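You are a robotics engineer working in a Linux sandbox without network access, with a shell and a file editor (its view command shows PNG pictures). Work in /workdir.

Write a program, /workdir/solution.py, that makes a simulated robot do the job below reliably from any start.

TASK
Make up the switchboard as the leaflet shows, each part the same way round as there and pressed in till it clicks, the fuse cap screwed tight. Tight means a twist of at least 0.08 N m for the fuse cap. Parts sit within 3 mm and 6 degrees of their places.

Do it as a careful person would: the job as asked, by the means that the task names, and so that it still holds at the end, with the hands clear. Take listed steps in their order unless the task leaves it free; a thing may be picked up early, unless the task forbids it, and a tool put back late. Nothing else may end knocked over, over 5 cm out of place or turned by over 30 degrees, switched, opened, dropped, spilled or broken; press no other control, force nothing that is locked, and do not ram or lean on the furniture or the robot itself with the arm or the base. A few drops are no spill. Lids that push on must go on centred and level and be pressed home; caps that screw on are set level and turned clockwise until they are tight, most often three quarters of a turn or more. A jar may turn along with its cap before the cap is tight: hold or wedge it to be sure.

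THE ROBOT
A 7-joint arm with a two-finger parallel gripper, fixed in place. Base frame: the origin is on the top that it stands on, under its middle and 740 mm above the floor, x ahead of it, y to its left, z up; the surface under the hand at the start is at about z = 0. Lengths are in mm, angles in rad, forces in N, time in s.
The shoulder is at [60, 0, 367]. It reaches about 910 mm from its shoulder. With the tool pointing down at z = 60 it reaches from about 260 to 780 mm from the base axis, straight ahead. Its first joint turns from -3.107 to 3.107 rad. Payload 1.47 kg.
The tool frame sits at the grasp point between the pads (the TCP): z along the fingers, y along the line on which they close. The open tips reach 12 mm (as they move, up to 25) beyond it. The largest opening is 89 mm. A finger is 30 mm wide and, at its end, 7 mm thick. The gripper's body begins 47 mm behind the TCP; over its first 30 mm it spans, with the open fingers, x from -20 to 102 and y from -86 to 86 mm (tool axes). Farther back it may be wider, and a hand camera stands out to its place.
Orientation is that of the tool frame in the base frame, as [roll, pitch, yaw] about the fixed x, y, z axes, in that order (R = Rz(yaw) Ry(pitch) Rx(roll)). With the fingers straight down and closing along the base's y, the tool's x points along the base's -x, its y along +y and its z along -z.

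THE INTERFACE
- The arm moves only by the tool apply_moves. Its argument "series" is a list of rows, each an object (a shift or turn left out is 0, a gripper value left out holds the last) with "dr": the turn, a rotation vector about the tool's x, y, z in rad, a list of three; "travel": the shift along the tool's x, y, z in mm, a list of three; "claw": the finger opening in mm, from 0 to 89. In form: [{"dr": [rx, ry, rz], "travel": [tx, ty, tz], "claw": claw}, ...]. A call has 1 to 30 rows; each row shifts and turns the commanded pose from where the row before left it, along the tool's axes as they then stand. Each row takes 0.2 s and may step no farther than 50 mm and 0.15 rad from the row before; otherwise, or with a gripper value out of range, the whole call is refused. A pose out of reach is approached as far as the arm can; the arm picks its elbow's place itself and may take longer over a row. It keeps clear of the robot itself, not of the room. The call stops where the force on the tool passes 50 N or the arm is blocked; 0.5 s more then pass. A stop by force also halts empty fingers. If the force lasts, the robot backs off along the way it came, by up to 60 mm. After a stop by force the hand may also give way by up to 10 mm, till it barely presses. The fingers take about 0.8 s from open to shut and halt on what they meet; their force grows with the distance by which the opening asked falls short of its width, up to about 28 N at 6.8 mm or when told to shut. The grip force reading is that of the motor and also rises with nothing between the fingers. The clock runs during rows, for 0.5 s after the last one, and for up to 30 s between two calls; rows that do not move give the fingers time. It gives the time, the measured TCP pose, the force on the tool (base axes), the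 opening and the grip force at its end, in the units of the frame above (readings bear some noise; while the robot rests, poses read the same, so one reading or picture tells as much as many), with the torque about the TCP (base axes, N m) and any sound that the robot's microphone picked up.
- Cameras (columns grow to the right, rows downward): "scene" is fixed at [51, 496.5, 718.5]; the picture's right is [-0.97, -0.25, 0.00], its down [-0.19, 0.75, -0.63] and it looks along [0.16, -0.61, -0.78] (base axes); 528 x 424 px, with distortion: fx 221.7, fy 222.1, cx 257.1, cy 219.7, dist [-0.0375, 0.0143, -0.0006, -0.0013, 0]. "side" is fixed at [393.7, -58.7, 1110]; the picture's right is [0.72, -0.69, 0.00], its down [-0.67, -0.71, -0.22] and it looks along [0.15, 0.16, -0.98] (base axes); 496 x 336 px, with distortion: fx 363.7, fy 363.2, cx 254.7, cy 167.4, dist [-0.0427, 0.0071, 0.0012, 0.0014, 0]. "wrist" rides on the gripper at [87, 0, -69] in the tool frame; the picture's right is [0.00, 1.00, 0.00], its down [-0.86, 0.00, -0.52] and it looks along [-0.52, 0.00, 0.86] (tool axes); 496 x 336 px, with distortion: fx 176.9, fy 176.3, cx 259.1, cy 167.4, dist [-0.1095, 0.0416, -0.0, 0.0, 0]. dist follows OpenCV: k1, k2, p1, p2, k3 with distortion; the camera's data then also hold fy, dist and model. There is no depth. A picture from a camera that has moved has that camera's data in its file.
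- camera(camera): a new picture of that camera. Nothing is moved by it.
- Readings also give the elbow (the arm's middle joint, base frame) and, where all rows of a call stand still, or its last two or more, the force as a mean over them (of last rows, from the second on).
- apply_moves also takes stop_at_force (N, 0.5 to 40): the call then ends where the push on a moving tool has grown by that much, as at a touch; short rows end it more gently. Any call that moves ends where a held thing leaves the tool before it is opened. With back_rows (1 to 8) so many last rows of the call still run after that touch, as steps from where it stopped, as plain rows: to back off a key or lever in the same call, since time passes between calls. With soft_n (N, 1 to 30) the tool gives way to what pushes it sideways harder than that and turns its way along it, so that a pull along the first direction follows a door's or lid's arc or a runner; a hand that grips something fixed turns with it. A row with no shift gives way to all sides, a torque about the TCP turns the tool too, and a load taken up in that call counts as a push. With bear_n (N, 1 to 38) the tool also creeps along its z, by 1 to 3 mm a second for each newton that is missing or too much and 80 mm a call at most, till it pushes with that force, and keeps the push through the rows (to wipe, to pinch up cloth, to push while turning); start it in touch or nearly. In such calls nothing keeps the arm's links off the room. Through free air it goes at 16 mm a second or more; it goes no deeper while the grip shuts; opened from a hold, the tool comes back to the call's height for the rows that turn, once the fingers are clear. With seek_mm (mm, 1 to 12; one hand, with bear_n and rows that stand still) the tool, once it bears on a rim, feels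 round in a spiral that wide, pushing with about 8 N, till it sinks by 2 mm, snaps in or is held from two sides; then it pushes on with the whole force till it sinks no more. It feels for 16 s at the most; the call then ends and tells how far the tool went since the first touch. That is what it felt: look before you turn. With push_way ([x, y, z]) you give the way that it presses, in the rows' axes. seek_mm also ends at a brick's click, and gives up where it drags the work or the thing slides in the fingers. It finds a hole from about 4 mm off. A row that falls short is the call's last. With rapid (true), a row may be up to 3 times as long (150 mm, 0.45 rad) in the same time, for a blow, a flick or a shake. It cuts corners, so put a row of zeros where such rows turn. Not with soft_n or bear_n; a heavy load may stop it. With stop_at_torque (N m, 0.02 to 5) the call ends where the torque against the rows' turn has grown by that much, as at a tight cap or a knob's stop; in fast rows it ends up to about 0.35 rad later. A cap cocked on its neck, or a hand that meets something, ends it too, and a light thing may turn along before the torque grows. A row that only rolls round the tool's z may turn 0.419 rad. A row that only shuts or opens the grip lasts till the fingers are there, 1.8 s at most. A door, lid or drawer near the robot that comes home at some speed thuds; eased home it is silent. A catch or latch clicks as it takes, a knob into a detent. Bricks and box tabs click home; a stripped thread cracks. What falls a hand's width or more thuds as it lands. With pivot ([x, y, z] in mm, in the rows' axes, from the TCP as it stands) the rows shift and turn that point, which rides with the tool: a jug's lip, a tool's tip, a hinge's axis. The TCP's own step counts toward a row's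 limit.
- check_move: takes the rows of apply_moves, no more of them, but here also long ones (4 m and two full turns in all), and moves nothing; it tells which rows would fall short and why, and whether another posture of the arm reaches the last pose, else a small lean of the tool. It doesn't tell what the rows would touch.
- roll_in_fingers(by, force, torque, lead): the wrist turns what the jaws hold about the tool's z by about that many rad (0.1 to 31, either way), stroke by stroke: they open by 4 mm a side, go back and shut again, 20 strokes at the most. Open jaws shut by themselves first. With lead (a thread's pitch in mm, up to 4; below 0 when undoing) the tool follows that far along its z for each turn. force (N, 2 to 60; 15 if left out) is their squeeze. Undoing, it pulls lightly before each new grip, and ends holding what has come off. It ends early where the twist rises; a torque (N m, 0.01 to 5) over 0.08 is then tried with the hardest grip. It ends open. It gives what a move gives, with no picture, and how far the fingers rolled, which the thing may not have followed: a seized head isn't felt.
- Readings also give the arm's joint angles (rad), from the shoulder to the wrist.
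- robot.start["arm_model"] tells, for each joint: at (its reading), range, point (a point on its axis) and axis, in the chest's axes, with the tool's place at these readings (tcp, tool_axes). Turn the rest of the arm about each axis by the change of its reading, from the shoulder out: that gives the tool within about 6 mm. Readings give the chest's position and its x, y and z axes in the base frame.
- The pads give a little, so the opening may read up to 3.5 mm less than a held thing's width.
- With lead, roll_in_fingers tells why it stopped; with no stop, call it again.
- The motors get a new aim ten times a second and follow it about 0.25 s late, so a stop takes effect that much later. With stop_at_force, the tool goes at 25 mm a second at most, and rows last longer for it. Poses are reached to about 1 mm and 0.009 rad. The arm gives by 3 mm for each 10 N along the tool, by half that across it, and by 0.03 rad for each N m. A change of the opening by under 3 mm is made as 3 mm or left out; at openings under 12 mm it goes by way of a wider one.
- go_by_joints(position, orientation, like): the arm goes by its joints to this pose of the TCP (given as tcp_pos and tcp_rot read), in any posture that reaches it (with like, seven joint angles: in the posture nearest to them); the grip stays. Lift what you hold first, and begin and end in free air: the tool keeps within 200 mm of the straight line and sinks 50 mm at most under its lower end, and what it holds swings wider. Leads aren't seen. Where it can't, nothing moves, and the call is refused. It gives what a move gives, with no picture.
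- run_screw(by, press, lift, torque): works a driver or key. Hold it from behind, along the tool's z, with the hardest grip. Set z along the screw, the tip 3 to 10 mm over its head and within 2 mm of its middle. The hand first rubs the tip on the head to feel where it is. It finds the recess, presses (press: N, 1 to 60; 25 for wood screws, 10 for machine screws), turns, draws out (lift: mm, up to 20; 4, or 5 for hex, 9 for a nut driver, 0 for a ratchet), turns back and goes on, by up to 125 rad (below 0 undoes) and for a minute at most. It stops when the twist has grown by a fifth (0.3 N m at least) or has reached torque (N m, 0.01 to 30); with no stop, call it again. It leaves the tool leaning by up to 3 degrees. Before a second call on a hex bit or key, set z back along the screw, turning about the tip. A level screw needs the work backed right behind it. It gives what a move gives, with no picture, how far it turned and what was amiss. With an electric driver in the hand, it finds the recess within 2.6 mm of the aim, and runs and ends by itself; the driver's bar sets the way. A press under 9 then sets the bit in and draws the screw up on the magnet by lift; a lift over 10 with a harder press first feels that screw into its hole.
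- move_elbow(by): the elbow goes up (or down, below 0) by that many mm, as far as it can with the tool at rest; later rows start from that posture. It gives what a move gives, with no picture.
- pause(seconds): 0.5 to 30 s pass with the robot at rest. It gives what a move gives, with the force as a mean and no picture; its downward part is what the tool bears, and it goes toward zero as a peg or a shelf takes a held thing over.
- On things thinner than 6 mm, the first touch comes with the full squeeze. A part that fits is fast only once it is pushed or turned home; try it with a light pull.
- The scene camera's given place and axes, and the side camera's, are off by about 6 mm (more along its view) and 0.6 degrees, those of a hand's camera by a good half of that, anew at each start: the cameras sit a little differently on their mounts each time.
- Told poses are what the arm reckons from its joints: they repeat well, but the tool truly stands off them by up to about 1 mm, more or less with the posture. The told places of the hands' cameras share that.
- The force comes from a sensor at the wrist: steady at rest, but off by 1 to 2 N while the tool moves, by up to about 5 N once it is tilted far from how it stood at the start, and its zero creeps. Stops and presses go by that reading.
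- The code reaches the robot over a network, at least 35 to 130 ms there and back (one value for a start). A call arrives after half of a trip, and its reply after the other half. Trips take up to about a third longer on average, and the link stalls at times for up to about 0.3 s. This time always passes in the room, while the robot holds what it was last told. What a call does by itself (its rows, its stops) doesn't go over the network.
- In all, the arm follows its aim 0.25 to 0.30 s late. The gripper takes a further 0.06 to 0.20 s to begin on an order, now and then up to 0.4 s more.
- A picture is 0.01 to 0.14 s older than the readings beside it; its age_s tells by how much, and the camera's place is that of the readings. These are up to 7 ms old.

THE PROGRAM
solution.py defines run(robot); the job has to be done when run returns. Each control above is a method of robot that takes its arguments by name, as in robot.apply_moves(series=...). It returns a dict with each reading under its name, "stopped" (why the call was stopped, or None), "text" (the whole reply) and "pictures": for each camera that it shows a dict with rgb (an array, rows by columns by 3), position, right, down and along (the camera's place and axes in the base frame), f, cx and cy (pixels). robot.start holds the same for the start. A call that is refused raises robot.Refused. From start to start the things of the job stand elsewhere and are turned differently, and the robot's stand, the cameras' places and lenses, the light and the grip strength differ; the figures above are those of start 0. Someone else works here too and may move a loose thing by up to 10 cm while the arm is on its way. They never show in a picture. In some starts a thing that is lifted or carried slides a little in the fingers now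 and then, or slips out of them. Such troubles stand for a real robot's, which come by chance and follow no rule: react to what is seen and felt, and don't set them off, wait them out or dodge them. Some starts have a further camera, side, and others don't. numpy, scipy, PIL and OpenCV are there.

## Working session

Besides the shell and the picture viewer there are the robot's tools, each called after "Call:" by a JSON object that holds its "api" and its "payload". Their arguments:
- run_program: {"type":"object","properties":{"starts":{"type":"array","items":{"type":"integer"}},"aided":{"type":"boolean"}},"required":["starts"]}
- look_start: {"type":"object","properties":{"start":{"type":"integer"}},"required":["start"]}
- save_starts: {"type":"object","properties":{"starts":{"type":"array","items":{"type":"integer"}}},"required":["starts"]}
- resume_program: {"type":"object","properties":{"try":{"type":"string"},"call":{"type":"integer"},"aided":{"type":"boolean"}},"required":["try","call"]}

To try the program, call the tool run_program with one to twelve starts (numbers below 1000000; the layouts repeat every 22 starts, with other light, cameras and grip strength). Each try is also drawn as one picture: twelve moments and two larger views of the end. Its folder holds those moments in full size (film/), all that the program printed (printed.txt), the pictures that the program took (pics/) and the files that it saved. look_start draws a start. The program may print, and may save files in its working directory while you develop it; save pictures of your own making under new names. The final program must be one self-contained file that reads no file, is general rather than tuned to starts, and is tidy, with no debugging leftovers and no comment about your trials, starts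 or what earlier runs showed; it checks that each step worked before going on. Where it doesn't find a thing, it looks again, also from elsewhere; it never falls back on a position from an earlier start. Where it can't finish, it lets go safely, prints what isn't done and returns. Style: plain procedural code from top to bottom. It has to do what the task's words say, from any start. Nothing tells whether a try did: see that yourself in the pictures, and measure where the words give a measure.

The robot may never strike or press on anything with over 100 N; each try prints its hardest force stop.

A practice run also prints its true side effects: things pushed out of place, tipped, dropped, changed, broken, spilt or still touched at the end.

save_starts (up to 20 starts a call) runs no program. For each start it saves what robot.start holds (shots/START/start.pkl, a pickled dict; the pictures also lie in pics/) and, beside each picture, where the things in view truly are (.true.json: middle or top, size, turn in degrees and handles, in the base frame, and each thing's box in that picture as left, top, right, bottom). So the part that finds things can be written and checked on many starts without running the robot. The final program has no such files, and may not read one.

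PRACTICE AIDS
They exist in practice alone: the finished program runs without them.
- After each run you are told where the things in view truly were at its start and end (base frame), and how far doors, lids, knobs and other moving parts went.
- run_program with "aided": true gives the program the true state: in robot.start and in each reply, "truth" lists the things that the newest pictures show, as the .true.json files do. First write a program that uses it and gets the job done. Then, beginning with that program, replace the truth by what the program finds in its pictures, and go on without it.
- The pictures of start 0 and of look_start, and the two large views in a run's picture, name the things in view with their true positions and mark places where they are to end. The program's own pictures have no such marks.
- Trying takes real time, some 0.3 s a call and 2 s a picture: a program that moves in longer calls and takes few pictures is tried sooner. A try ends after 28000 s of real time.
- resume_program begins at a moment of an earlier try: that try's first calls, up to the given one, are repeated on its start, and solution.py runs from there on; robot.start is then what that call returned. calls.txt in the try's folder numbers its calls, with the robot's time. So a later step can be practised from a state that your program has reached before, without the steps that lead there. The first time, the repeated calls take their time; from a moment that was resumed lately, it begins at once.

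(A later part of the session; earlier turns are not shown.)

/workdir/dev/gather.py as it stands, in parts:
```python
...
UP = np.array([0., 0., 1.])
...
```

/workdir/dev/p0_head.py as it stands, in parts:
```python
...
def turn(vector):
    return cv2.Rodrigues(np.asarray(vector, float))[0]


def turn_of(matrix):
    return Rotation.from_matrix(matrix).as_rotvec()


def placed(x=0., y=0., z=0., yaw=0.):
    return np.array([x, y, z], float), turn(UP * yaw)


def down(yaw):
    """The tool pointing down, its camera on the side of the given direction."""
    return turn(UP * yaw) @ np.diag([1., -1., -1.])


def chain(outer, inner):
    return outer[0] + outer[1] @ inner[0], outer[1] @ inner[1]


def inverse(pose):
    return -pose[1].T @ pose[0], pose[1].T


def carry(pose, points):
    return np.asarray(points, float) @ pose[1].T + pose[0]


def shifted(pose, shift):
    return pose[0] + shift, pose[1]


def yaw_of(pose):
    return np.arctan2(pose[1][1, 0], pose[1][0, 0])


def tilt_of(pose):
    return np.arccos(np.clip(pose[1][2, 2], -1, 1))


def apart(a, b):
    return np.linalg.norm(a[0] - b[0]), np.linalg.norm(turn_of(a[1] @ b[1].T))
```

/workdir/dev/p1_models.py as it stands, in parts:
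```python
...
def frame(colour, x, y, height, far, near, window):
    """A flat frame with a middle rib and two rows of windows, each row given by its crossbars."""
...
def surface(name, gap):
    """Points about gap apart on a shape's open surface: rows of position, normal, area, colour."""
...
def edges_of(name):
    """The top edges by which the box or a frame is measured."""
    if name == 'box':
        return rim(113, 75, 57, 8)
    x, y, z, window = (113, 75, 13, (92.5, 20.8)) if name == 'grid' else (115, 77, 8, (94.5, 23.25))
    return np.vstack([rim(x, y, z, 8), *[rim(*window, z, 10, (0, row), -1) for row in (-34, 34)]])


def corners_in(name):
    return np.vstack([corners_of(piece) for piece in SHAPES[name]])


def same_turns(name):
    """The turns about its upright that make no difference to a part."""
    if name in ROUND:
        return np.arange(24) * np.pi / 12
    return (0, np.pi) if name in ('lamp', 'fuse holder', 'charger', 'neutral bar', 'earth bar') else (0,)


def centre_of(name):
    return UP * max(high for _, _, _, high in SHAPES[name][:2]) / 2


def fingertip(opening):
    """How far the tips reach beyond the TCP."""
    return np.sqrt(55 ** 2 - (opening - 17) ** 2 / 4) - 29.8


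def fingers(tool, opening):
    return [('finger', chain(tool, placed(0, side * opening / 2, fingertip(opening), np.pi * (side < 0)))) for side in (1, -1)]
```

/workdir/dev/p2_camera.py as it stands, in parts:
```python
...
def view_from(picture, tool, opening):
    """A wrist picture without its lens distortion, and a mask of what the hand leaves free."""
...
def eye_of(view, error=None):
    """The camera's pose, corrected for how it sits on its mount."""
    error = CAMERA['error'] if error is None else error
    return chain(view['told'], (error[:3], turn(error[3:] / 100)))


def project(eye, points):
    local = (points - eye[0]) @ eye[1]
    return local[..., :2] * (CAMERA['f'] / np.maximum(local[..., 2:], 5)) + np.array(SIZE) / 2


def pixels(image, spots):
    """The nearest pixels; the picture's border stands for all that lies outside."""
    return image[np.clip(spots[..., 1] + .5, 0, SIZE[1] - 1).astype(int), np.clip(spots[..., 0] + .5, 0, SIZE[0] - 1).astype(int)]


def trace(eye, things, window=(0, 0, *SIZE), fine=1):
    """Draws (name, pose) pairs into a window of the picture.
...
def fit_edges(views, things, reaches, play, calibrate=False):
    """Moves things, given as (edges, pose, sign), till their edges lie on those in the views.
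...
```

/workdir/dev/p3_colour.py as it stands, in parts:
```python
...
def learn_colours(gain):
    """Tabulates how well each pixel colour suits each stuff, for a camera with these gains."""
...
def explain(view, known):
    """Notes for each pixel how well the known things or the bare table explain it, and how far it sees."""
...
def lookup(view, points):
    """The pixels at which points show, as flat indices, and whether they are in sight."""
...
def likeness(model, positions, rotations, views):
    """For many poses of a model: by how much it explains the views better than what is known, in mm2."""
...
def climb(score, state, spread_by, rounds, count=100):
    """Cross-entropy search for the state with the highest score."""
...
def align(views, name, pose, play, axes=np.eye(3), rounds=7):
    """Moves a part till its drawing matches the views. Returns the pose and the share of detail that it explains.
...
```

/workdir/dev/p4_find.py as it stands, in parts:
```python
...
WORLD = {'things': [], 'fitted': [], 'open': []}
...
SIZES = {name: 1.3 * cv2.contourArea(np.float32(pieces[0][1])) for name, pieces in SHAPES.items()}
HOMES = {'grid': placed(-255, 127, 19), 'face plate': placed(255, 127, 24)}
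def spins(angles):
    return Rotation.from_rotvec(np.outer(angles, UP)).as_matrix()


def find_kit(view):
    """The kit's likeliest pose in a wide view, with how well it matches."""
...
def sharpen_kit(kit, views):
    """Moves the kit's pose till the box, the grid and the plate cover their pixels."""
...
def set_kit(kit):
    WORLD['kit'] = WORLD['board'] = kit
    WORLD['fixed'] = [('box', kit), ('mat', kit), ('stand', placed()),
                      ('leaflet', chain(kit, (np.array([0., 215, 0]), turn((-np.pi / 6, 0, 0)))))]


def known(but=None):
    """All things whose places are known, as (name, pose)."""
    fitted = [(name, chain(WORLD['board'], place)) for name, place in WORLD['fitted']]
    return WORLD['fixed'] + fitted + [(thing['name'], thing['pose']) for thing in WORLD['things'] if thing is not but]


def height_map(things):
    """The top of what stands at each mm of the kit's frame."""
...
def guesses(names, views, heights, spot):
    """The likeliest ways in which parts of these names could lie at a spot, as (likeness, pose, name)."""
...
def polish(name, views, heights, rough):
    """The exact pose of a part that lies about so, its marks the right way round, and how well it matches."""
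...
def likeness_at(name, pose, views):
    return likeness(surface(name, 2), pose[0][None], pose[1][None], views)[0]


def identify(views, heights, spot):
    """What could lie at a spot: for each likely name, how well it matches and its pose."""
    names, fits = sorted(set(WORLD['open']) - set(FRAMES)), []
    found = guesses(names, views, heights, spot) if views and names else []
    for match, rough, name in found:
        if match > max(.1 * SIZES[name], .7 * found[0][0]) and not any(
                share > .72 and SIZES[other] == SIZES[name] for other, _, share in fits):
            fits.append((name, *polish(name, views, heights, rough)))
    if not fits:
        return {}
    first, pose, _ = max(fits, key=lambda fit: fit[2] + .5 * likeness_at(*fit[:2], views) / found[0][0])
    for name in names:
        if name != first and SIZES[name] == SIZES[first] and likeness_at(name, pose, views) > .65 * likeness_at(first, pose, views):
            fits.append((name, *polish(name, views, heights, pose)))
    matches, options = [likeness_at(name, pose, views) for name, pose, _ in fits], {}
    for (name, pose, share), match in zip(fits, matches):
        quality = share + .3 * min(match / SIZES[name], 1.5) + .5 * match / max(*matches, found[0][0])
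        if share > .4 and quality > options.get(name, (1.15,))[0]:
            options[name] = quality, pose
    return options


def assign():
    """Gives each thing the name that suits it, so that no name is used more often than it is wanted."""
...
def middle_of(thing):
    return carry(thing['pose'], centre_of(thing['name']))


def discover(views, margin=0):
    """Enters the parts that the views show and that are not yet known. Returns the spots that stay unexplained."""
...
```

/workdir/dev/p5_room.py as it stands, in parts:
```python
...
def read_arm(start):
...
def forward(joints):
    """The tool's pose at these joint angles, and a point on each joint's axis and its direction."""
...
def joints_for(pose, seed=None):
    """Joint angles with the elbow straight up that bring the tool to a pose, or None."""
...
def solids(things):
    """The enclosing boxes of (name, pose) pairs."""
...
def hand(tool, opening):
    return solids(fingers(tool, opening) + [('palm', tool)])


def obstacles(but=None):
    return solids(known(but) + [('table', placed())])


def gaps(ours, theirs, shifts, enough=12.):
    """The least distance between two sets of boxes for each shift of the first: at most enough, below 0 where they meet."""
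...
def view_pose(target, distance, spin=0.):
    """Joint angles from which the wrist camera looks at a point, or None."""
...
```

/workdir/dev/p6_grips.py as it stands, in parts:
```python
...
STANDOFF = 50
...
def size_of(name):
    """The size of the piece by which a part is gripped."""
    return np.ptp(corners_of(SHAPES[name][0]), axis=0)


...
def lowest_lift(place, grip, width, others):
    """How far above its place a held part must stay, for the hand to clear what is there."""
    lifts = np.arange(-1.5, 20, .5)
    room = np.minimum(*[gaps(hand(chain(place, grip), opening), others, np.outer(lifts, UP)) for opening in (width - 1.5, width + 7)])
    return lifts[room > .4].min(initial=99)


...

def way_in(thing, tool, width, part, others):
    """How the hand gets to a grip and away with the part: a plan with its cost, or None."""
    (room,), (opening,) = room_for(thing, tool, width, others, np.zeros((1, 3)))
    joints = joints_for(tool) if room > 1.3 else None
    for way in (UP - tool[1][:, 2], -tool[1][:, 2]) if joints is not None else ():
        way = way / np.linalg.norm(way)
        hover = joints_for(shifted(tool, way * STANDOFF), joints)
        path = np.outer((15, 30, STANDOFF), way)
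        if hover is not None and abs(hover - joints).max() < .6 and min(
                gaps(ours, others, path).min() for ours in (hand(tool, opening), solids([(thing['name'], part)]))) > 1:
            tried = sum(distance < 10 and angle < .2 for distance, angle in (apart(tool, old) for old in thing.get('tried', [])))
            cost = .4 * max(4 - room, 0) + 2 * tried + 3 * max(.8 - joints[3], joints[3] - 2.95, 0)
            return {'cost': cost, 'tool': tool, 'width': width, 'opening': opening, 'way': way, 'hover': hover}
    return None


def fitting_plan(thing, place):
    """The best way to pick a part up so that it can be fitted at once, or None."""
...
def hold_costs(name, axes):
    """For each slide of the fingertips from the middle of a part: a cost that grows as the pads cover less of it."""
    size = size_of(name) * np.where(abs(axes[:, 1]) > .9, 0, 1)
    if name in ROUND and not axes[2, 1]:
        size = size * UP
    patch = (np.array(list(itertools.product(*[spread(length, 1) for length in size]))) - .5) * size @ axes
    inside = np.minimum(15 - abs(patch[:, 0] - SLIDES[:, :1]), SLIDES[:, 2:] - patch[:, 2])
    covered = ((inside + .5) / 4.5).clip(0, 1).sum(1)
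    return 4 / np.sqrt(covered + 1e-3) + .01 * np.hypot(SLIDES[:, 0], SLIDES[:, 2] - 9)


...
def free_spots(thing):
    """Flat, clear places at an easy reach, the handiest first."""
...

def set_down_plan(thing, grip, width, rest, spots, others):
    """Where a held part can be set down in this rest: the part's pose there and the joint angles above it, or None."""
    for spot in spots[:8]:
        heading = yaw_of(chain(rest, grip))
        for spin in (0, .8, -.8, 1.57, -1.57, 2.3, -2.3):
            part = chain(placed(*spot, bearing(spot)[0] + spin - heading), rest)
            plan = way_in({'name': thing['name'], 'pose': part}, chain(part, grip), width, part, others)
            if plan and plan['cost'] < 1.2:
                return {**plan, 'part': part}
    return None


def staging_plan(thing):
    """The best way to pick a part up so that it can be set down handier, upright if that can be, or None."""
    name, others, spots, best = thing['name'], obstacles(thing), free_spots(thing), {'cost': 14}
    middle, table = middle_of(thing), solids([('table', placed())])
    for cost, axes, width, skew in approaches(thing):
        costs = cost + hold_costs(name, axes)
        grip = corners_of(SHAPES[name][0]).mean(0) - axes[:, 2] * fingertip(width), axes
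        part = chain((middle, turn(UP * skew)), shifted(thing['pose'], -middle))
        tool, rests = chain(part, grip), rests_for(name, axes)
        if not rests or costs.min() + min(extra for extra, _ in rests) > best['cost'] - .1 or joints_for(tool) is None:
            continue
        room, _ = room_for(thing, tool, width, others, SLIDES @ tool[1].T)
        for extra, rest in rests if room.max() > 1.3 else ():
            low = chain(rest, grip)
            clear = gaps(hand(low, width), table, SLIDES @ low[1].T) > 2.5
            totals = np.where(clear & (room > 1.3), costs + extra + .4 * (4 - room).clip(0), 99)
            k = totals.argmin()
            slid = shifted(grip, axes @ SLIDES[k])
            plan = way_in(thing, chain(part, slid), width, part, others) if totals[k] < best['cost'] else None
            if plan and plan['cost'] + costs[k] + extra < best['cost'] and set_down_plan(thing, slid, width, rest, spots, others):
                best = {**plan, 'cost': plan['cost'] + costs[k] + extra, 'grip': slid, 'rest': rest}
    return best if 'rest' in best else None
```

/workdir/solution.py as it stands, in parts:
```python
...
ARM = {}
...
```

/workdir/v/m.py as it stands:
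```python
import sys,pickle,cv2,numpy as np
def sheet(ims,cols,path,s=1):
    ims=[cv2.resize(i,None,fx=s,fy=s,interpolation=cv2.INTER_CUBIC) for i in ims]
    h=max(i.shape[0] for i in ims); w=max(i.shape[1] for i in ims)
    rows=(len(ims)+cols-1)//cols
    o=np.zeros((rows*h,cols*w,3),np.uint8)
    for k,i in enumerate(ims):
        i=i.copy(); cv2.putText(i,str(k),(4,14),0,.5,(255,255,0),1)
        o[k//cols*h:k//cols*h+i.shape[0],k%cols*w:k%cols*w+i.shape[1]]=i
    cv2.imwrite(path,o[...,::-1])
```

```bash
cd /workdir; python3 - <<'E'
s=open('dev/p6_grips.py').read()
s=s.replace("((inside + .5) / 4.5)","((inside + .5) / 6.5)").replace("cost = .4 * max(4 - room, 0)","cost = .3 * max(4 - room, 0)").replace("extra + .4 * (4 - room)","extra + .3 * (4 - room)")
s=s.replace("""        path = np.outer((15, 30, STANDOFF), way)
        if hover is not None and abs(hover - joints).max() < .6 and min(
                gaps(ours, others, path).min() for ours in (hand(tool, opening), solids([(thing['name'], part)]))) > 1:
""","""        path = np.outer((0, 10, 20, 35, STANDOFF), way)
        hand_gaps, part_gaps = (gaps(ours, others, path) for ours in (hand(tool, opening), solids([(thing['name'], part)])))
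        if hover is not None and abs(hover - joints).max() < .6 and hand_gaps.min() > 1 and part_gaps.min() > min(part_gaps[0], 0) - .5:
""")
open('dev/p6_grips.py','w').write(s)
s=open('dev/p4_find.py').read()
s=s.replace('''def identify(views, heights, spot):
    """What could lie at a spot: for each likely name, how well it matches and its pose."""
    names, fits = sorted(set(WORLD['open']) - set(FRAMES)), []
    found = guesses(names, views, heights, spot) if views and names else []
''','''def identify(views, heights, spot, expected=None):
    """What could lie at a spot: for each likely name, how well it matches and its pose."""
    names = sorted(set(WORLD['open']) - set(FRAMES))
    found = guesses(names, views, heights, spot) if views and names else []
    fits = [(expected['name'], *polish(expected['name'], views, heights, expected['pose']))] if expected and found else []
''')
s=s.replace("for name, pose, _ in fits], {}","for name, pose, _ in fits], {}").replace("/ found[0][0])","/ max(found[0][0], 1))").replace("max(*matches, found[0][0])","max(*matches, found[0][0], 1)")
open('dev/p4_find.py','w').write(s)
E
cat > dev/p7_move.py <<'E'

# ---------------------------------------------------------------- moving

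NOW = {'held': None, 'clicks': 0}
STIFFNESS = 3.3


def note(reply):
    NOW.update(tool=(np.array(reply['tcp_pos']), Rotation.from_euler('xyz', reply['tcp_rot']).as_matrix()),
               joints=np.array(reply['joint angles']), force=np.array(reply['force']), opening=reply['opening'],
               stopped=reply['stopped'], clicks=NOW['clicks'] + any(sound in reply['text'] for sound in ('snap', 'click')))
    log_reply(reply)  # dev
    return reply


def act(rows, **options):
    return note(NOW['robot'].apply_moves(series=rows, **options))


def set_opening(opening):
    act([{'claw': float(np.clip(opening, 0, 89))}, {}])


def slide(goal, step=40, **options):
    """Moves the tool straight to a pose. Tells whether it got there unhindered."""
    position, axes = NOW['tool']
    twist, shift = turn_of(axes.T @ goal[1]), goal[0] - position
    count = min(int(max(np.linalg.norm(shift) / step, np.linalg.norm(twist) / .12)) + 1, 29)
    act([{'dr': list(twist / count), 'travel': list(shift / count @ axes @ turn(twist * k / count))} for k in range(count)] + [{}], **options)
    return not NOW['stopped'] and apart(NOW['tool'], goal)[0] < 3


def reach(goal):
    """Moves the tool to a pose and takes out what it misses it by."""
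    for _ in range(3):
        distance, angle = apart(NOW['tool'], goal)
        if distance > .3 or angle > .004:
            slide(goal)


def touch_down(depth):
    """Lowers the tool slowly by so much. Tells whether it met something."""
    slide(shifted(NOW['tool'], -UP * depth), 1.2, stop_at_force=3)
    return bool(NOW['stopped'])


def press(lowest, limit):
    """Pushes down step by step, giving way sideways, till a click, the force limit or the lowest height. Tells whether it clicked."""
    zero, clicks, load = NOW['force'], NOW['clicks'], np.zeros(3)
    for _ in range(30):
        left = NOW['tool'][0][2] - lowest
        if NOW['clicks'] > clicks or load[2] > limit or left < .4:
            break
        act([{'travel': list(np.r_[.1 * load[:2], -min(left + .3, 1.8 if load[2] > 4 else 3.5)] @ NOW['tool'][1])}, {}])
        load = NOW['force'] - zero
        log('~%.1f/%.0f,%.0f,%.0f' % (NOW['tool'][0][2] - lowest, *load), end=' ')  # dev
    NOW['depth'] = NOW['tool'][0][2]
    if load[2] > 3:
        act([{'travel': list(UP * load[2] / STIFFNESS @ NOW['tool'][1])}])
    log('click' if NOW['clicks'] > clicks else 'no click')  # dev
    return NOW['clicks'] > clicks


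def holding():
    return NOW['held'] is not None and abs(NOW['opening'] - NOW['width']) < 3.5


def held_pose(tool=None):
    return chain(tool or NOW['tool'], inverse(NOW['grip']))


def spare_room(route):
    """By how much the hand and its load keep clearer than need be of all things, along a route of joint angles."""
    path = np.vstack([np.linspace(a, b, 3 + int(abs(b - a).max() * 7)) for a, b in zip(route, route[1:])])
    tools, others = [forward(joints)[0] for joints in path], obstacles(NOW['held'])
    loads = [[(NOW['held']['name'], held_pose(tool))] if NOW['held'] else [] for tool in tools]
    room = np.array([gap(solids(fingers(tool, NOW['opening']) + [('palm', tool)] + load), others, 45) for tool, load in zip(tools, loads)])
    need = [room[end] - 2 + .15 * np.linalg.norm([tool[0] - tools[end][0] for tool in tools], axis=1) for end in (0, -1)]
    return (room - np.minimum(np.minimum(*need), 42)).min()


def swing(joints, halvings=3):
    """Goes to these joint angles in one joint move, or in several if that is refused."""
    position, axes = forward(joints)[0]
    try:
        note(NOW['robot'].go_by_joints(position=list(position), orientation=list(Rotation.from_matrix(axes).as_euler('xyz')),
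                                       like=list(joints)))
    except NOW['robot'].Refused:
        log('refused', NOW['joints'].round(2), joints.round(2), sys.exc_info()[1])  # dev
        if not halvings:
            raise
        swing((NOW['joints'] + joints) / 2, halvings - 1)
        swing(joints, halvings - 1)


def fly(goal):
    """Goes to these joint angles, over all that is in the way. Ends early if what the hand holds slips out."""
    start, raised, best = NOW['joints'], -np.eye(7)[1], (-np.inf, None)
    for stops in ([], *[[(start + goal) / 2 + raised * by] for by in (.2, .4)],
                  *[[start + raised * by, goal + raised * by] for by in (.2, .4, .7)]):
        if best[0] < 0:
            best = max(best, (spare_room([start, *stops, goal]), stops), key=lambda option: option[0])
    log('fly %d %.0f' % (len(best[1]), best[0]), end=' ')  # dev
    for joints in [*best[1], goal]:
        if holding() or not NOW['held']:
            swing(joints)


def snapshot():
    act([{}])
    picture = NOW['robot'].camera(camera='wrist')['pictures']['wrist']
    log_picture(picture)  # dev
    if 'gain' not in CAMERA:
        learn_colours(np.median(picture['rgb'][305:330, 200:320].reshape(-1, 3), 0) / (138, 133, 123))
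    return view_from(picture, NOW['tool'], NOW['opening'])


def tour(targets):
    """Views of (point, distance, spin) targets, as far as they can be had."""
    views = []
    for target, distance, spin in targets:
        joints = view_pose(np.array(target, float), distance, spin)
        if joints is not None:
            if WORLD.get('kit'):
                fly(joints)
            else:
                swing(joints)
            views.append(snapshot())
    return views
E
cat > dev/p8_look.py <<'E'

# ---------------------------------------------------------------- looking

ROUNDS = ((0, 140), (-260, 100), (-380, -60), (-200, -90), (0, -140), (200, -90), (380, -60), (260, 100))
LEVEL = (20, 20, .01, .01, .01, 10)


def locate_kit():
    """Finds the kit and measures the box. Returns the close views that were taken."""
    for target in ((430, 0, 0), (350, -300, 0), (350, 300, 0), (100, -450, 0), (100, 450, 0)):
        wide = tour([(target, 540, 0)])
        match, kit = find_kit(wide[0]) if wide else (0, None)
        log('kit match', match)  # dev
        if match > 35:
            set_kit(kit)
            views = tour([(kit[0] + UP * 40, 260, spin) for spin in (-1.5, 0, 1.5)])
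            (kit,), share = fit_edges(views, [(edges_of('box'), sharpen_kit(kit, wide + views), 1)], (8, 6, 4, 2), LEVEL, True)
            log('box share', share, kit[0], yaw_of(kit))  # dev
            if share > .5:
                floor = carry(kit, [(x, y, 15) for x in range(-70, 71, 10) for y in (-30, -22, 22, 30)])
                learn_colours(np.mean([np.median(pixels(view['rgb'], project(eye_of(view), floor)), 0) for view in views], 0)
                              / (200, 193, 173))
                set_kit(kit)
                return views
            CAMERA['error'] = np.zeros(6)
    raise RuntimeError('the kit was not found')


def locate_frame(thing, views):
    """Measures where the grid or the plate lies, searching round its last place if need be. Tells whether it was found."""
    name, start = thing['name'], thing['pose']
    model = surface(name, 5)[surface(name, 5)[:, 5] > .5]
    for view in views:
        explain(view, known(thing))

    def score(states):
        return likeness(model, np.c_[states[:, :2], np.full(len(states), start[0][2])], spins(states[:, 2]), views)

    for play in (0, 25, 70):
        _, state = climb(score, (*start[0][:2], yaw_of(start)), (play, play, play / 250), play // 5, 160)
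        rough = placed(*state[:2], start[0][2], state[2])
        (pose,), share = fit_edges(views, [(edges_of(name), rough, 0)], (4, 3, 2, 1.5), (10, 10, 3, 1, 1, 5) if play else LEVEL)
        log(name, 'play', play, 'share %.2f' % share)  # dev
        if share > .55:
            thing['pose'] = pose
            return True
    return False


def look_closer(spots):
    """Takes two more looks at each spot and enters what is there, while parts are missing."""
    for spot in spots:
        if len(WORLD['things']) < len(WORLD['open']):
            log('closer', carry(inverse(WORLD['kit']), spot).round())  # dev
            discover(tour([(spot, 210, spin) for spin in (-.8, .8)]), 120)


def survey():
    """Finds the kit and all its parts, and calibrates the camera on the way."""
    views = locate_kit()
    views += tour([(carry(WORLD['kit'], (x, y, 25)), 290, 0) for x, y in ROUNDS])
    for name, home in (*HOMES.items(), ('fuse', placed(0, 150, 12))):
        pose = chain(WORLD['kit'], home)
        WORLD['things'].append({'name': name, 'pose': pose, 'options': {name: (9 if name in FRAMES else 1.2, pose)}})
    frames = [thing for thing in WORLD['things'][:2] if locate_frame(thing, views)]
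    poses, _ = fit_edges(views, [(edges_of('box'), WORLD['kit'], 1)] + [(edges_of(thing['name']), thing['pose'], 1) for thing in frames],
                         (4, 3, 2, 1.5), LEVEL, True)
    set_kit(poses[0])
    for thing, pose in zip(frames, poses[1:]):
        thing['pose'] = pose
    look_closer(discover(views)[:5])
    log_world()  # dev


def forget(thing):
    WORLD['things'] = [other for other in WORLD['things'] if other is not thing]


def review(views):
    """Forgets the parts that the views show to be gone, and enters the new ones. Returns the unexplained spots."""
    for thing in [thing for thing in WORLD['things'] if thing['name'] not in (*FRAMES, 'fuse')]:
        close = [view for view in views if np.linalg.norm(eye_of(view)[0] - middle_of(thing)) < 330]
        for view in close:
            explain(view, known(thing))
        close = [view for view in close if lookup(view, carry(thing['pose'], corners_in(thing['name'])))[1].mean() > .7]
        if close and likeness_at(thing['name'], thing['pose'], close) < .1 * SIZES[thing['name']]:
            log('gone', thing['name'])  # dev
            forget(thing)
    return discover(views, 120)


def named(name):
    return [thing for thing in WORLD['things'] if thing['name'] == name]


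def hunt(name):
    """Looks for a part, first where one was last missed, then all over."""
    log('hunt', name)  # dev
    near = NOW.pop('missed', None)
    rounds = [[(carry(WORLD['kit'], (x, y, 25)), 290, spin) for x, y in ((0, 0), *ROUNDS)] for spin in (0, 1.2)]
    rounds.append([(carry(WORLD['kit'], (x, y, 0)), 330, 0) for x, y in ((-500, 150), (-500, -200), (-250, -280), (0, -280),
                                                                         (250, -280), (500, -200), (500, 150))])
    if near is not None:
        rounds.insert(0, [((*near[:2], 25), 300, spin) for spin in (-1.3, 0, 1.3)])
    for targets in rounds:
        left = review(tour(targets))
        if not named(name):
            look_closer(left[:4])
        if named(name):
            return
    raise RuntimeError('the %s was not found' % name)


def inspect(thing, view):
    """Measures a loose part anew and checks what it is. Tells whether it is still known under its name."""
    name, before = thing['name'], thing['pose']
    if name in FRAMES:
        return locate_frame(thing, [view]) or locate_frame(thing, tour([(before[0], 320, spin) for spin in (-1, 1)]))
    explain(view, known(thing))
    heights = height_map(known(thing))
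    if name == 'fuse' and tilt_of(before) < .1:
        pose, share = align([view], name, before, (2, 2, .01, .3, .3, .01))
        options = {name: (1 + share, pose)} if share > .2 else {}
    else:
        options = identify([view], heights, middle_of(thing), thing)
    log('inspect', name, {k: round(float(v[0]), 2) for k, v in options.items()})  # dev
    if not options:
        NOW['missed'] = before[0]
        forget(thing)
        return False
    thing.update(options=options, name=None)
    assign()
    if thing['name'] == name:
        thing['pose'] = min((chain(thing['pose'], placed(yaw=spin)) for spin in same_turns(name)), key=lambda pose: apart(pose, before)[1])
        log_truth(name, thing['pose'], before)  # dev
    elif not thing['name']:
        NOW['missed'] = before[0]
    return thing['name'] == name


def hide(view, things):
    """Masks what these things cover in a view."""
    if things:
        view['free'] = view['free'] & ~ndimage.binary_dilation(trace(eye_of(view), things)[1], iterations=3)


def measure_board(view):
    """Measures the board's place by its topmost frame."""
    name, place = [('box', placed()), *[part for part in WORLD['fitted'] if part[0] in FRAMES]][-1]
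    if name == 'grid':
        hide(view, [(other, chain(WORLD['board'], spot)) for other, spot in WORLD['fitted'][3:]])
    if NOW['held']:
        hide(view, [(NOW['held']['name'], held_pose())])
    (pose,), share = fit_edges([view], [(edges_of(name), chain(WORLD['board'], place), int(name == 'box'))],
                               (3, 2, 1.5), (1, 1, .01, .01, .01, 1))
    log('board %.2f' % share, (chain(inverse(WORLD['kit']), chain(pose, inverse(place)))[0][:2]).round(1), '%.2f' % np.degrees(yaw_of(pose) - yaw_of(WORLD['kit'])), end=' ')  # dev
    if share > .4:
        WORLD['board'] = chain(pose, inverse(place))


def measure_grip(view):
    """Measures how the part sits in the fingers. Tells whether it could be made out."""
    name, start, axes = NOW['held']['name'], held_pose(), NOW['tool'][1]
    explain(view, [])
    if name in FRAMES:
        (pose,), share = fit_edges([view], [(edges_of(name), start, 0)], (8, 5, 3, 2, 1.5), (3, 3, 2, 5, 5, 1))
    else:
        pose, share = align([view], name, start, (2, .5, 1, .2, 1, .3), axes)
        for slip in (4, 8) if share < .65 else ():
            slid, better = align([view], name, shifted(start, -UP * slip), (4, .5, 4, .2, 4, .3), axes, 12)
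            if better > share + .08:
                pose, share = slid, better
    log('grip %.2f' % share, (axes.T @ (pose[0] - start[0])).round(1), np.degrees(axes.T @ turn_of(pose[1] @ start[1].T)).round(1), end=' ')  # dev
    if share > .35:
        NOW['grip'] = chain(inverse(pose), NOW['tool'])
    return share > .35
E
cat > dev/p9_job.py <<'E'

# ---------------------------------------------------------------- handling

def release(extra):
    NOW['held'] = None
    set_opening(NOW['width'] + extra)


def check_hold():
    """Tells whether the part is still in the fingers; if not, it has to be looked for."""
    if NOW['held'] and not holding():
        log('LOST', NOW['held']['name'], NOW['opening'])  # dev
        NOW['missed'] = NOW['tool'][0]
        forget(NOW['held'])
        release(20)
    return NOW['held'] is not None


def grasp(thing, plan):
    """From above a part, takes hold of it and lifts it. Tells whether that worked."""
    tool, back = plan['tool'], shifted(plan['tool'], plan['way'] * STANDOFF)
    if apart(NOW['tool'], back)[0] > 2:
        slide(back)
    arrived = slide(tool, 5, stop_at_force=6) or apart(NOW['tool'], tool)[0] < 2
    if arrived:
        set_opening(0)
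    log('grasp', arrived, (NOW['tool'][0] - tool[0]).round(1), NOW['opening'], 'of %.1f' % plan['width'])  # dev
    if not arrived or abs(NOW['opening'] - plan['width']) > 3:
        thing.setdefault('tried', []).append(tool)
        set_opening(plan['opening'])
        slide(back)
        return False
    NOW.update(held=thing, width=NOW['opening'], grip=chain(plan['grip'], chain(inverse(tool), NOW['tool'])))
    slide(back, 25)
    return check_hold()


def set_down(rest):
    """Sets the held part on a free spot, in this rest."""
    thing = NOW['held']
    plan = set_down_plan(thing, NOW['grip'], NOW['width'], rest, free_spots(thing), obstacles(thing), np.inf)
    if plan is None:
        raise RuntimeError('no room was found to set the %s down' % thing['name'])
    fly(plan['hover'])
    if check_hold():
        measure_grip(snapshot())
        part = held_pose(plan['tool'])
        height = carry(part, corners_in(thing['name']))[:, 2].min() - carry(plan['part'], corners_in(thing['name']))[:, 2].min()
        slide(shifted(plan['tool'], UP * (5 - min(height, 0))))
        touch_down(9)
        log('set down', (NOW['tool'][0] - plan['tool'][0]).round(1), NOW['stopped'])  # dev
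        part = held_pose()
        thing['pose'] = placed(*part[0][:2], plan['ground'], yaw_of(part)) if tilt_of(part) < .65 else part
        release(14)
        slide(shifted(NOW['tool'], plan['way'] * STANDOFF))
        inspect(thing, snapshot())


def take(name, place):
    """One try at getting a part into a grip in which it can be fitted. Returns that grip's plan, or None."""
    if not named(name):
        hunt(name)
    plans = [(fitting_plan(thing, place), thing) for thing in named(name)]
    plan, thing = min(plans, key=lambda pair: pair[0]['cost'] if pair[0] else 20 + tilt_of(pair[1]['pose']))
    if name not in FRAMES and (not plan or plan['cost'] > 4):
        plan = staging_plan(thing) or plan
    if not plan:
        views = tour([(middle_of(thing), 230, spin) for spin in (-1, 1)])
        if not views or not inspect(thing, views[0]):
            NOW['missed'] = thing['pose'][0]
        return None
    log('take', name, 'stage' if 'rest' in plan else 'fit', 'cost %.1f lean %d open %d' % (plan['cost'], np.degrees(np.arccos(-plan['tool'][1][2, 2].clip(-1, 1))), plan['opening']))  # dev
    before = thing['pose']
    fly(plan['hover'])
    set_opening(plan['opening'])
    if not inspect(thing, snapshot()):
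        return None
    change = chain(thing['pose'], inverse(before))
    tool = chain(change, plan['tool'])
    distance, angle = apart(tool, plan['tool'])
    fresh = distance < 8 and angle < .2 and way_in(thing, tool, plan['width'], chain(tool, inverse(plan['grip'])), obstacles(thing), .5)
    if not fresh or not grasp(thing, {**plan, 'tool': tool, 'way': fresh['way']}):
        return None
    if 'rest' in plan:
        set_down(plan['rest'])
        return None
    return plan


# ---------------------------------------------------------------- fitting

STEPS = [('neutral bar', -50, 0, 16), ('earth bar', 50, 0, 16), ('grid', 0, 0, 52),
         ('lamp', -82.25, 34, 43), ('fuse holder', -58.75, 34, 43),
         *[('light switch', x, 34, 43) for x in (-35.25, -11.75, 11.75)], ('bell push', 35.25, 34, 43), ('fan regulator', 70.5, 34, 43),
         ('socket', -70.5, -34, 43), ('socket', 0, -34, 43), ('charger', 70.5, -34, 43),
         ('power switch', -35.25, -34, 43), ('power switch', 35.25, -34, 43),
         ('face plate', 0, 0, 65.5), ('fuse', -58.75, 34, 56), ('knob', 70.5, 34, 75), ('fuse cap', -58.75, 34, 76)]
# How far above its seat a part first meets what takes it; 22 for the modules.
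ENTRIES = {'neutral bar': 1.5, 'earth bar': 1.5, 'grid': 5, 'face plate': 12, 'fuse': 23, 'knob': 8, 'fuse cap': 12}
NUDGES = [(0, 0), (0, .9), (0, -.9), (.9, 0), (-.9, 0)]


def lift_of(seat):
    return held_pose()[0][2] - seat[0][2]


def thumb(name, seat, limit):
    """Presses a part home with the fingertips. Tells whether it clicked, or was found to be home."""
    narrow = size_of(name)[0] < 25 and name not in ROUND
    opening, top = 20 if name == 'fan regulator' else 0, 31 if name == 'fan regulator' else corners_in(name)[:, 2].max()
    spot = carry(seat, (0, 0, top + fingertip(opening))) + WORLD['board'][1] @ ((4, -6, 0) if narrow else (0, 0, 0))
    axes = max((WORLD['board'][1] @ down(yaw) for yaw in (0, np.pi)), key=lambda axes: axes[:, 0] @ NOW['tool'][1][:, 0])
    if apart(NOW['tool'], (spot, axes))[1] > .5:
        fly(min((joints for joints in (joints_for((spot + UP * 45, WORLD['board'][1] @ down(yaw))) for yaw in (0, np.pi))
                 if joints is not None), key=lambda joints: abs(joints[6] - NOW['joints'][6])))
        axes = max((WORLD['board'][1] @ down(yaw) for yaw in (0, np.pi)), key=lambda axes: axes[:, 0] @ NOW['tool'][1][:, 0])
    set_opening(opening)
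    reach((spot + UP * (NOW['lift'] + 4), axes))
    touch_down(NOW['lift'] + 7)
    log('thumb', end=' ')  # dev
    clicked = press(spot[2] - 3, limit)
    NOW['lift'] = NOW['depth'] - spot[2]
    slide((spot + UP * 45, axes))
    log('thumb lift %.1f' % NOW['lift'])  # dev
    return NOW['lift'] < (1.8 if clicked else .5)


def screw_cap():
    """Turns the cap, which rests on its holder, till it is tight. Tells whether it got tight."""
    act([{}] * 4, bear_n=4)
    for _ in range(3):
        reply = note(NOW['robot'].roll_in_fingers(by=12, force=20, torque=.14, lead=1))
        log(reply['text'][-200:], NOW['tool'][0])  # dev
        if 'torque asked for' in (reply['stopped'] or ''):
            return True
    return False


def lead_in(name, seat):
    """Brings the held part into its place, as far as the fingers may go. Tells whether it is in, and whether it clicked."""
    entry, others = ENTRIES.get(name, 22), obstacles(NOW['held'])
    floor = lowest_lift(seat, NOW['grip'], NOW['width'], others)
    for nudge in NUDGES:
        goal = chain(shifted(seat, seat[1] @ (*nudge, 0)), NOW['grip'])
        reach(shifted(goal, UP * (entry + 2.5)))
        if not check_hold():
            break
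        log('floor %.1f' % floor, end=' ')  # dev
        met = touch_down(min(entry + 2.5 - floor, 16 if name == 'fuse cap' else 8))
        log('probe %.1f' % lift_of(seat), met, end=' ')  # dev
        if met and lift_of(seat) > max(entry - 2.5, floor + 1.5) and not name.endswith('bar'):
            act([{}] * 2, bear_n=4, seek_mm=3)
            log('seek %.1f' % lift_of(seat), (seat[1].T @ (held_pose()[0] - seat[0]))[:2].round(1), end=' ')  # dev
            if lift_of(seat) > max(entry - 2.5, floor + 1.5):
                slide(shifted(NOW['tool'], UP * 5))
                continue
        if name in (*FRAMES, 'fuse cap'):
            return True, False
        clicked = press(goal[0][2] + floor, 24)
        NOW['lift'] = NOW['depth'] - goal[0][2]
        if clicked or not name.endswith('bar'):
            return True, clicked
        slide(shifted(NOW['tool'], UP * 5))
    return False, False


def put_in(place):
    """Fits the held part at its place on the board. Tells whether it is home."""
    thing = NOW['held']
    name, hover = thing['name'], UP * max(ENTRIES.get(thing['name'], 22) + 25, 80 - place[0][2])
    fly(joints_for(chain(shifted(chain(WORLD['board'], place), hover), NOW['grip'])))
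    if not check_hold():
        return False
    view = snapshot()
    measure_grip(view)
    if name not in FRAMES:
        measure_board(view)
    seat = chain(WORLD['board'], place)
    entered, clicked = lead_in(name, seat)
    if not entered:
        slide(shifted(NOW['tool'], hover))
        if check_hold():
            set_down(placed())
        return False
    thing['pose'], NOW['lift'] = held_pose(), NOW['lift'] if clicked else lift_of(seat)
    home = screw_cap() if name == 'fuse cap' else clicked and NOW['lift'] < 2.5
    release(7)
    slide(shifted(NOW['tool'], UP * 35))
    return home or name != 'fuse cap' and any(thumb(name, seat, limit) for limit in (26, 36))


def fit(name, place):
    """Gets a part of this name home at its place, trying anew after a mishap."""
    for _ in range(14):
        plan = take(name, place)
        thing = NOW['held']
        if plan and put_in(chain(place, placed(yaw=plan['spin']))):
            forget(thing)
            WORLD['open'].remove(name)
            WORLD['fitted'].append((name, place))
            if name.endswith('bar') or name in FRAMES or name == 'power switch':
                slide(shifted(NOW['tool'], UP * 40))
                measure_board(snapshot())
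            log_fitted(name, place)  # dev
            return
    raise RuntimeError('the %s did not go home' % name)


def withdraw():
    """Sets down what the hand still holds and takes the hand clear."""
    try:
        if holding():
            set_down(placed())
    except RuntimeError:
        slide(shifted(NOW['tool'], -UP * 200), 8, stop_at_force=4)
        release(14)
    slide(shifted(NOW['tool'], -NOW['tool'][1][:, 2] * 80))


def run(robot):
    NOW['robot'] = robot
    note(robot.start)
    read_arm(robot.start)
    WORLD['open'] = [name for name, *_ in STEPS]
    try:
        if not resume(robot):  # dev
            survey()  # dev
        for name, *spot in STEPS[len(WORLD['fitted']):]:  # dev
            log_step(name)  # dev
            fit(name, placed(*spot))
    except (RuntimeError, robot.Refused) as trouble:
        print('Stopped: %s. Not fitted: %s.' % (trouble, ', '.join(WORLD['open'])))
    withdraw()
    log_end()  # dev
E
python3 - <<'E'
s=open('/workdir/dev/p6_grips.py').read()
s=s.replace("def way_in(thing, tool, width, part, others):","def way_in(thing, tool, width, part, others, least=1.3):")
s=s.replace("joints = joints_for(tool) if room > 1.3 else None","joints = joints_for(tool) if room > least else None").replace("hand_gaps.min() > 1 and","hand_gaps.min() > least - .5 and")
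s=s.replace("def set_down_plan(thing, grip, width, rest, spots, others):","def set_down_plan(thing, grip, width, rest, spots, others, most=1.2):")
s=s.replace("""            if plan and plan['cost'] < 1.2:
                return {**plan, 'part': part}""","""            if plan and plan['cost'] < most:
                return {**plan, 'part': part, 'ground': spot[2]}""")
s=s.replace("chain(part, grip), width, part, others)\n            if plan and","chain(part, grip), width, part, others, 1.3 if most < 2 else .3)\n            if plan and")
open('/workdir/dev/p6_grips.py','w').write(s)
E
```

```text
(no output)
```

```bash
cd /workdir; df -h . | tail -1; ls runs/014_start14/pics | sed -n 5,12p; cat > dev/hooks.py <<'E'

import sys, pickle, time, os, copy
DEV = {'pics': [], 'truth': [], 'time': 0, 't0': time.time(), 'file': None, 'calls': 0}
TRUE_NAMES = {'indicator lamp': 'lamp', 'socket module': 'socket', 'charger module': 'charger', 'grey grid': 'grid', 'gold face plate': 'face plate', 'cartridge fuse': 'fuse'}
def log(*a, end='\n'):
    if DEV['file'] is None: DEV['file'] = open('log.txt', 'w')
    print(*a, end=end, file=DEV['file'], flush=True)
def log_reply(reply):
    DEV['time'] = reply['time']
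    if reply['stopped'] and 'force on the tool changed' not in reply['stopped']: log('[stop: %s]' % reply['stopped'][:110], end=' ')
    for l in reply['text'].split('\n'):
        if l.startswith('heard') and 'snap' not in l or 'out of reach' in l: log('[%s]' % l[:90], end=' ')
def state():
    return copy.deepcopy(dict(WORLD=WORLD, ARM=ARM, CAMERA={k: CAMERA[k] for k in ('error', 'gain') if k in CAMERA}, NOW={k: v for k, v in NOW.items() if k != 'robot'}))
def log_picture(picture, reply):
    DEV['truth'] = reply.get('truth') or []
    DEV['pics'].append(dict(pic=dict(picture, rgb=cv2.imencode('.png', np.asarray(picture['rgb'], np.uint8))[1]), truth=DEV['truth'], **state()))
    with open('pics.pkl', 'ab') as f: pickle.dump(DEV['pics'][-1], f)
    log('#%d' % (len(DEV['pics']) - 1), end=' ')
def log_world():
    log('camera', CAMERA['error'].round(2), CAMERA['gain'].round(2), len(WORLD['things']))
    log(' | '.join('%s %d,%d t%d' % (t['name'], *carry(inverse(WORLD['kit']), middle_of(t))[:2], np.degrees(tilt_of(t['pose']))) for t in WORLD['things']))
def log_truth(name, pose, before=None):
    c = carry(pose, centre_of(name)); out = ''
    if before is not None: out = 'moved %.1f %.1f° t%d' % (apart(pose, before)[0], np.degrees(apart(pose, before)[1]), np.degrees(tilt_of(pose)))
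    if DEV['truth']:
        t = min(DEV['truth'], key=lambda t: np.linalg.norm(t['centre'] - c))
        if np.linalg.norm(t['centre'] - c) < 25:
            out += ' true %s e%s yaw %.0f tilt %d foot %.0f' % (t['name'], (WORLD['kit'][1].T @ (c - t['centre']))[:2].round(1), (np.degrees(yaw_of(pose)) - t['yaw'] + 180) % 360 - 180, t['tilt'], t['foot_top_z'][0])
    log('   ', out)
def log_fitted(name, place):
    if 'truth' in NOW['robot'].start and DEV.get('check'):
        snapshot(); log_truth(name, chain(WORLD['board'], place))
def log_step(name):
    k = len(WORLD['fitted']); pickle.dump(state(), open('step%d.pkl' % k, 'wb'))
    log('\n== %d %s t=%.1f real %d' % (k, name, DEV['time'], time.time() - DEV['t0']))
def log_end():
    log('\nEND t=%.0f real %d' % (DEV['time'], time.time() - DEV['t0'])); print('fitted', len(WORLD['fitted']))
def resume(robot):
    if robot.start['time'] < 1: return False
    s = pickle.load(open(open('/workdir/dev/resume.txt').read().strip(), 'rb'))
    WORLD.update(s['WORLD']); ARM.update(s['ARM']); CAMERA.update(s['CAMERA']); learn_colours(CAMERA['gain'])
    return True
DEV['check'] = True
E
python3 - <<'E'
s=open('/workdir/dev/p7_move.py').read()
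s=s.replace("""    picture = NOW['robot'].camera(camera='wrist')['pictures']['wrist']
    log_picture(picture)  # dev
""","""    picture = NOW['robot'].camera(camera='wrist')['pictures']['wrist']  # final
    reply = NOW['robot'].camera(camera='wrist'); picture = reply['pictures']['wrist']; log_picture(picture, reply)  # dev
""")
open('/workdir/dev/p7_move.py','w').write(s)
s=open('/workdir/dev/p9_job.py').read()
s=s.replace("""        if not resume(robot):  # dev
""","""        survey()  # final
        for name, *spot in STEPS:  # final
        if not resume(robot):  # dev
""").replace("    read_arm(robot.start)\n","    read_arm(robot.start)  # final\n    if 'arm_model' in robot.start: read_arm(robot.start)  # dev\n")
open('/workdir/dev/p9_job.py','w').write(s)
E
cat > dev/build.py <<'E'
import glob,sys
def source(final):
    out=[]
    for f in sorted(glob.glob('/workdir/dev/p[0-9]_*.py')):
        for l in open(f).read().rstrip('\n').split('\n'):
            if l.endswith('  # dev'):
                if not final: out.append(l)
            elif l.endswith('  # final'):
                if final: out.append(l[:-9])
            else: out.append(l)
        out.append('')
    s='\n'.join(out)
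    return s if final else s+open('/workdir/dev/hooks.py').read()
if __name__=='__main__':
    s=source('final' in sys.argv); compile(s,'s','exec'); open('/workdir/solution.py','w').write(s); print(s.count('\n'),'lines')
E
sed -i "s#^for _f in sorted.*#sys.path.append('/workdir/dev'); from build import source; open('/tmp/src.py','w').write(source(False)); exec(compile(source(False),'/tmp/src.py','exec')); DEV['file']=sys.stdout#" dev/lib.py
python3 dev/build.py; python3 -m pyflakes solution.py 2>&1 | head
```

```text
/dev/vda        252G  1.9G   80G   3% /
000_wrist.json
000_wrist.png
004_wrist.json
004_wrist.png
013_wrist.json
013_wrist.png
027_wrist.json
027_wrist.png
1656 lines
python3.13: No module named pyflakes
```

Call:
{"api": "run_program", "payload": {"starts": [14,0], "aided": true}}

```text
start 14: the program ran to its end; ended at 1063 s after 731 calls; force stops 0; side effects: none; picture: runs/017_start14/film.png
truly, at the start (base frame, mm): neutral bar middle [514.0, 32.0, 21.0], turned 124.0 degrees; earth bar middle [609.0, -74.0, 21.0], turned -45.0 degrees; grey grid middle [407.0, 146.0, 26.0], turned -45.0 degrees; indicator lamp middle [310.0, 71.0, 29.0], turned -45.0 degrees; fuse holder middle [618.0, -238.0, 30.0], turned -45.0 degrees; light switch middle [385.0, -4.0, 30.0], turned -45.0 degrees; light switch middle [272.0, 108.0, 30.0], turned -45.0 degrees; light switch middle [655.0, -275.0, 30.0], turned -45.0 degrees; bell push middle [693.0, -313.0, 30.0], turned -45.0 degrees; fan regulator middle [272.0, -1.0, 32.0], turned -45.0 degrees; socket module middle [326.0, -56.0, 28.0], turned -45.0 degrees; socket module middle [572.0, -357.0, 28.0], turned 14.0 degrees; charger module middle [430.0, -266.0, 16.0],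 turned 172.0 degrees; power switch middle [347.0, 33.0, 30.0], turned -45.0 degrees; power switch middle [743.0, -371.0, 30.0], turned 90.0 degrees; gold face plate middle [768.0, -215.0, 28.0], turned -45.0 degrees
truly, at the end (base frame, mm): neutral bar middle [463.0, -89.0, 25.0], turned 135.0 degrees; earth bar middle [533.0, -160.0, 25.0], turned -46.0 degrees; grey grid middle [498.0, -125.0, 59.0], turned -45.0 degrees; indicator lamp middle [465.0, -42.0, 60.0], turned -45.0 degrees; fuse holder middle [481.0, -59.0, 62.0], turned -45.0 degrees; light switch middle [514.0, -92.0, 61.0], turned -46.0 degrees; light switch middle [531.0, -109.0, 61.0], turned -46.0 degrees; light switch middle [498.0, -76.0, 61.0], turned -46.0 degrees; bell push middle [547.0, -126.0, 62.0], turned -45.0 degrees; fan regulator middle [572.0, -151.0, 63.0], turned -45.0 degrees; socket module middle [425.0, -98.0, 59.0], turned -45.0 degrees; socket module middle [474.0, -148.0, 59.0], turned -45.0 degrees; charger module middle [524.0, -199.0, 59.0], turned 134.0 degrees; power switch middle [450.0, -123.0, 61.0], turned -45.0 degrees; power switch middle [499.0, -173.0, 62.0], turned -46.0 degrees; gold face plate middle [498.0, -125.0, 69.0], turned -45.0 degrees
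fitted 19

start 0: the program ran to its end; ended at 1091 s after 773 calls; force stops 0; side effects: none; picture: runs/017_start0/film.png
truly, at the start (base frame, mm): neutral bar middle [583.0, 331.0, 21.0], turned 57.0 degrees; earth bar middle [399.0, 385.0, 21.0], turned -2.0 degrees; grey grid middle [235.0, 341.0, 26.0], turned 0.0 degrees; indicator lamp middle [219.0, 219.0, 29.0], turned 0.0 degrees; fuse holder middle [655.0, 219.0, 30.0], turned 0.0 degrees; light switch middle [431.0, 337.0, 30.0], turned -54.0 degrees; light switch middle [166.0, 219.0, 30.0], turned 0.0 degrees; light switch middle [708.0, 219.0, 30.0], turned 0.0 degrees; bell push middle [761.0, 219.0, 30.0], turned 0.0 degrees; fan regulator middle [243.0, 141.0, 32.0], turned 0.0 degrees; socket module middle [320.0, 141.0, 28.0], turned 0.0 degrees; socket module middle [733.0, 49.0, 16.0], turned -84.0 degrees; charger module middle [451.0, 43.0, 16.0], turned -43.0 degrees; power switch middle [272.0, 219.0, 30.0], turned 0.0 degrees; power switch middle [856.0, 223.0, 30.0], turned -109.0 degrees; gold face plate middle [745.0, 341.0, 28.0], turned 0.0 degrees
truly, at the end (base frame, mm): cartridge fuse middle [433.0, 248.0, 72.0], turned -30.0 degrees; neutral bar middle [441.0, 215.0, 25.0], turned 0.0 degrees; earth bar middle [541.0, 214.0, 25.0], turned 0.0 degrees; grey grid middle [491.0, 214.0, 59.0], turned 0.0 degrees; indicator lamp middle [409.0, 249.0, 60.0], turned 0.0 degrees; fuse holder middle [432.0, 249.0, 61.0], turned 0.0 degrees; light switch middle [479.0, 249.0, 61.0], turned 0.0 degrees; light switch middle [503.0, 249.0, 61.0], turned 0.0 degrees; light switch middle [456.0, 249.0, 62.0], turned 0.0 degrees; bell push middle [526.0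, 249.0, 61.0], turned 0.0 degrees; fan regulator middle [562.0, 248.0, 63.0], turned 0.0 degrees; socket module middle [421.0, 181.0, 59.0], turned 0.0 degrees; socket module middle [491.0, 180.0, 59.0], turned 0.0 degrees; charger module middle [562.0, 180.0, 59.0], turned 0.0 degrees; power switch middle [456.0, 181.0, 62.0], turned 0.0 degrees; power switch middle [526.0, 181.0, 62.0], turned 0.0 degrees
Stopped: the knob did not go home. Not fitted: knob, fuse cap.
fitted 17
```

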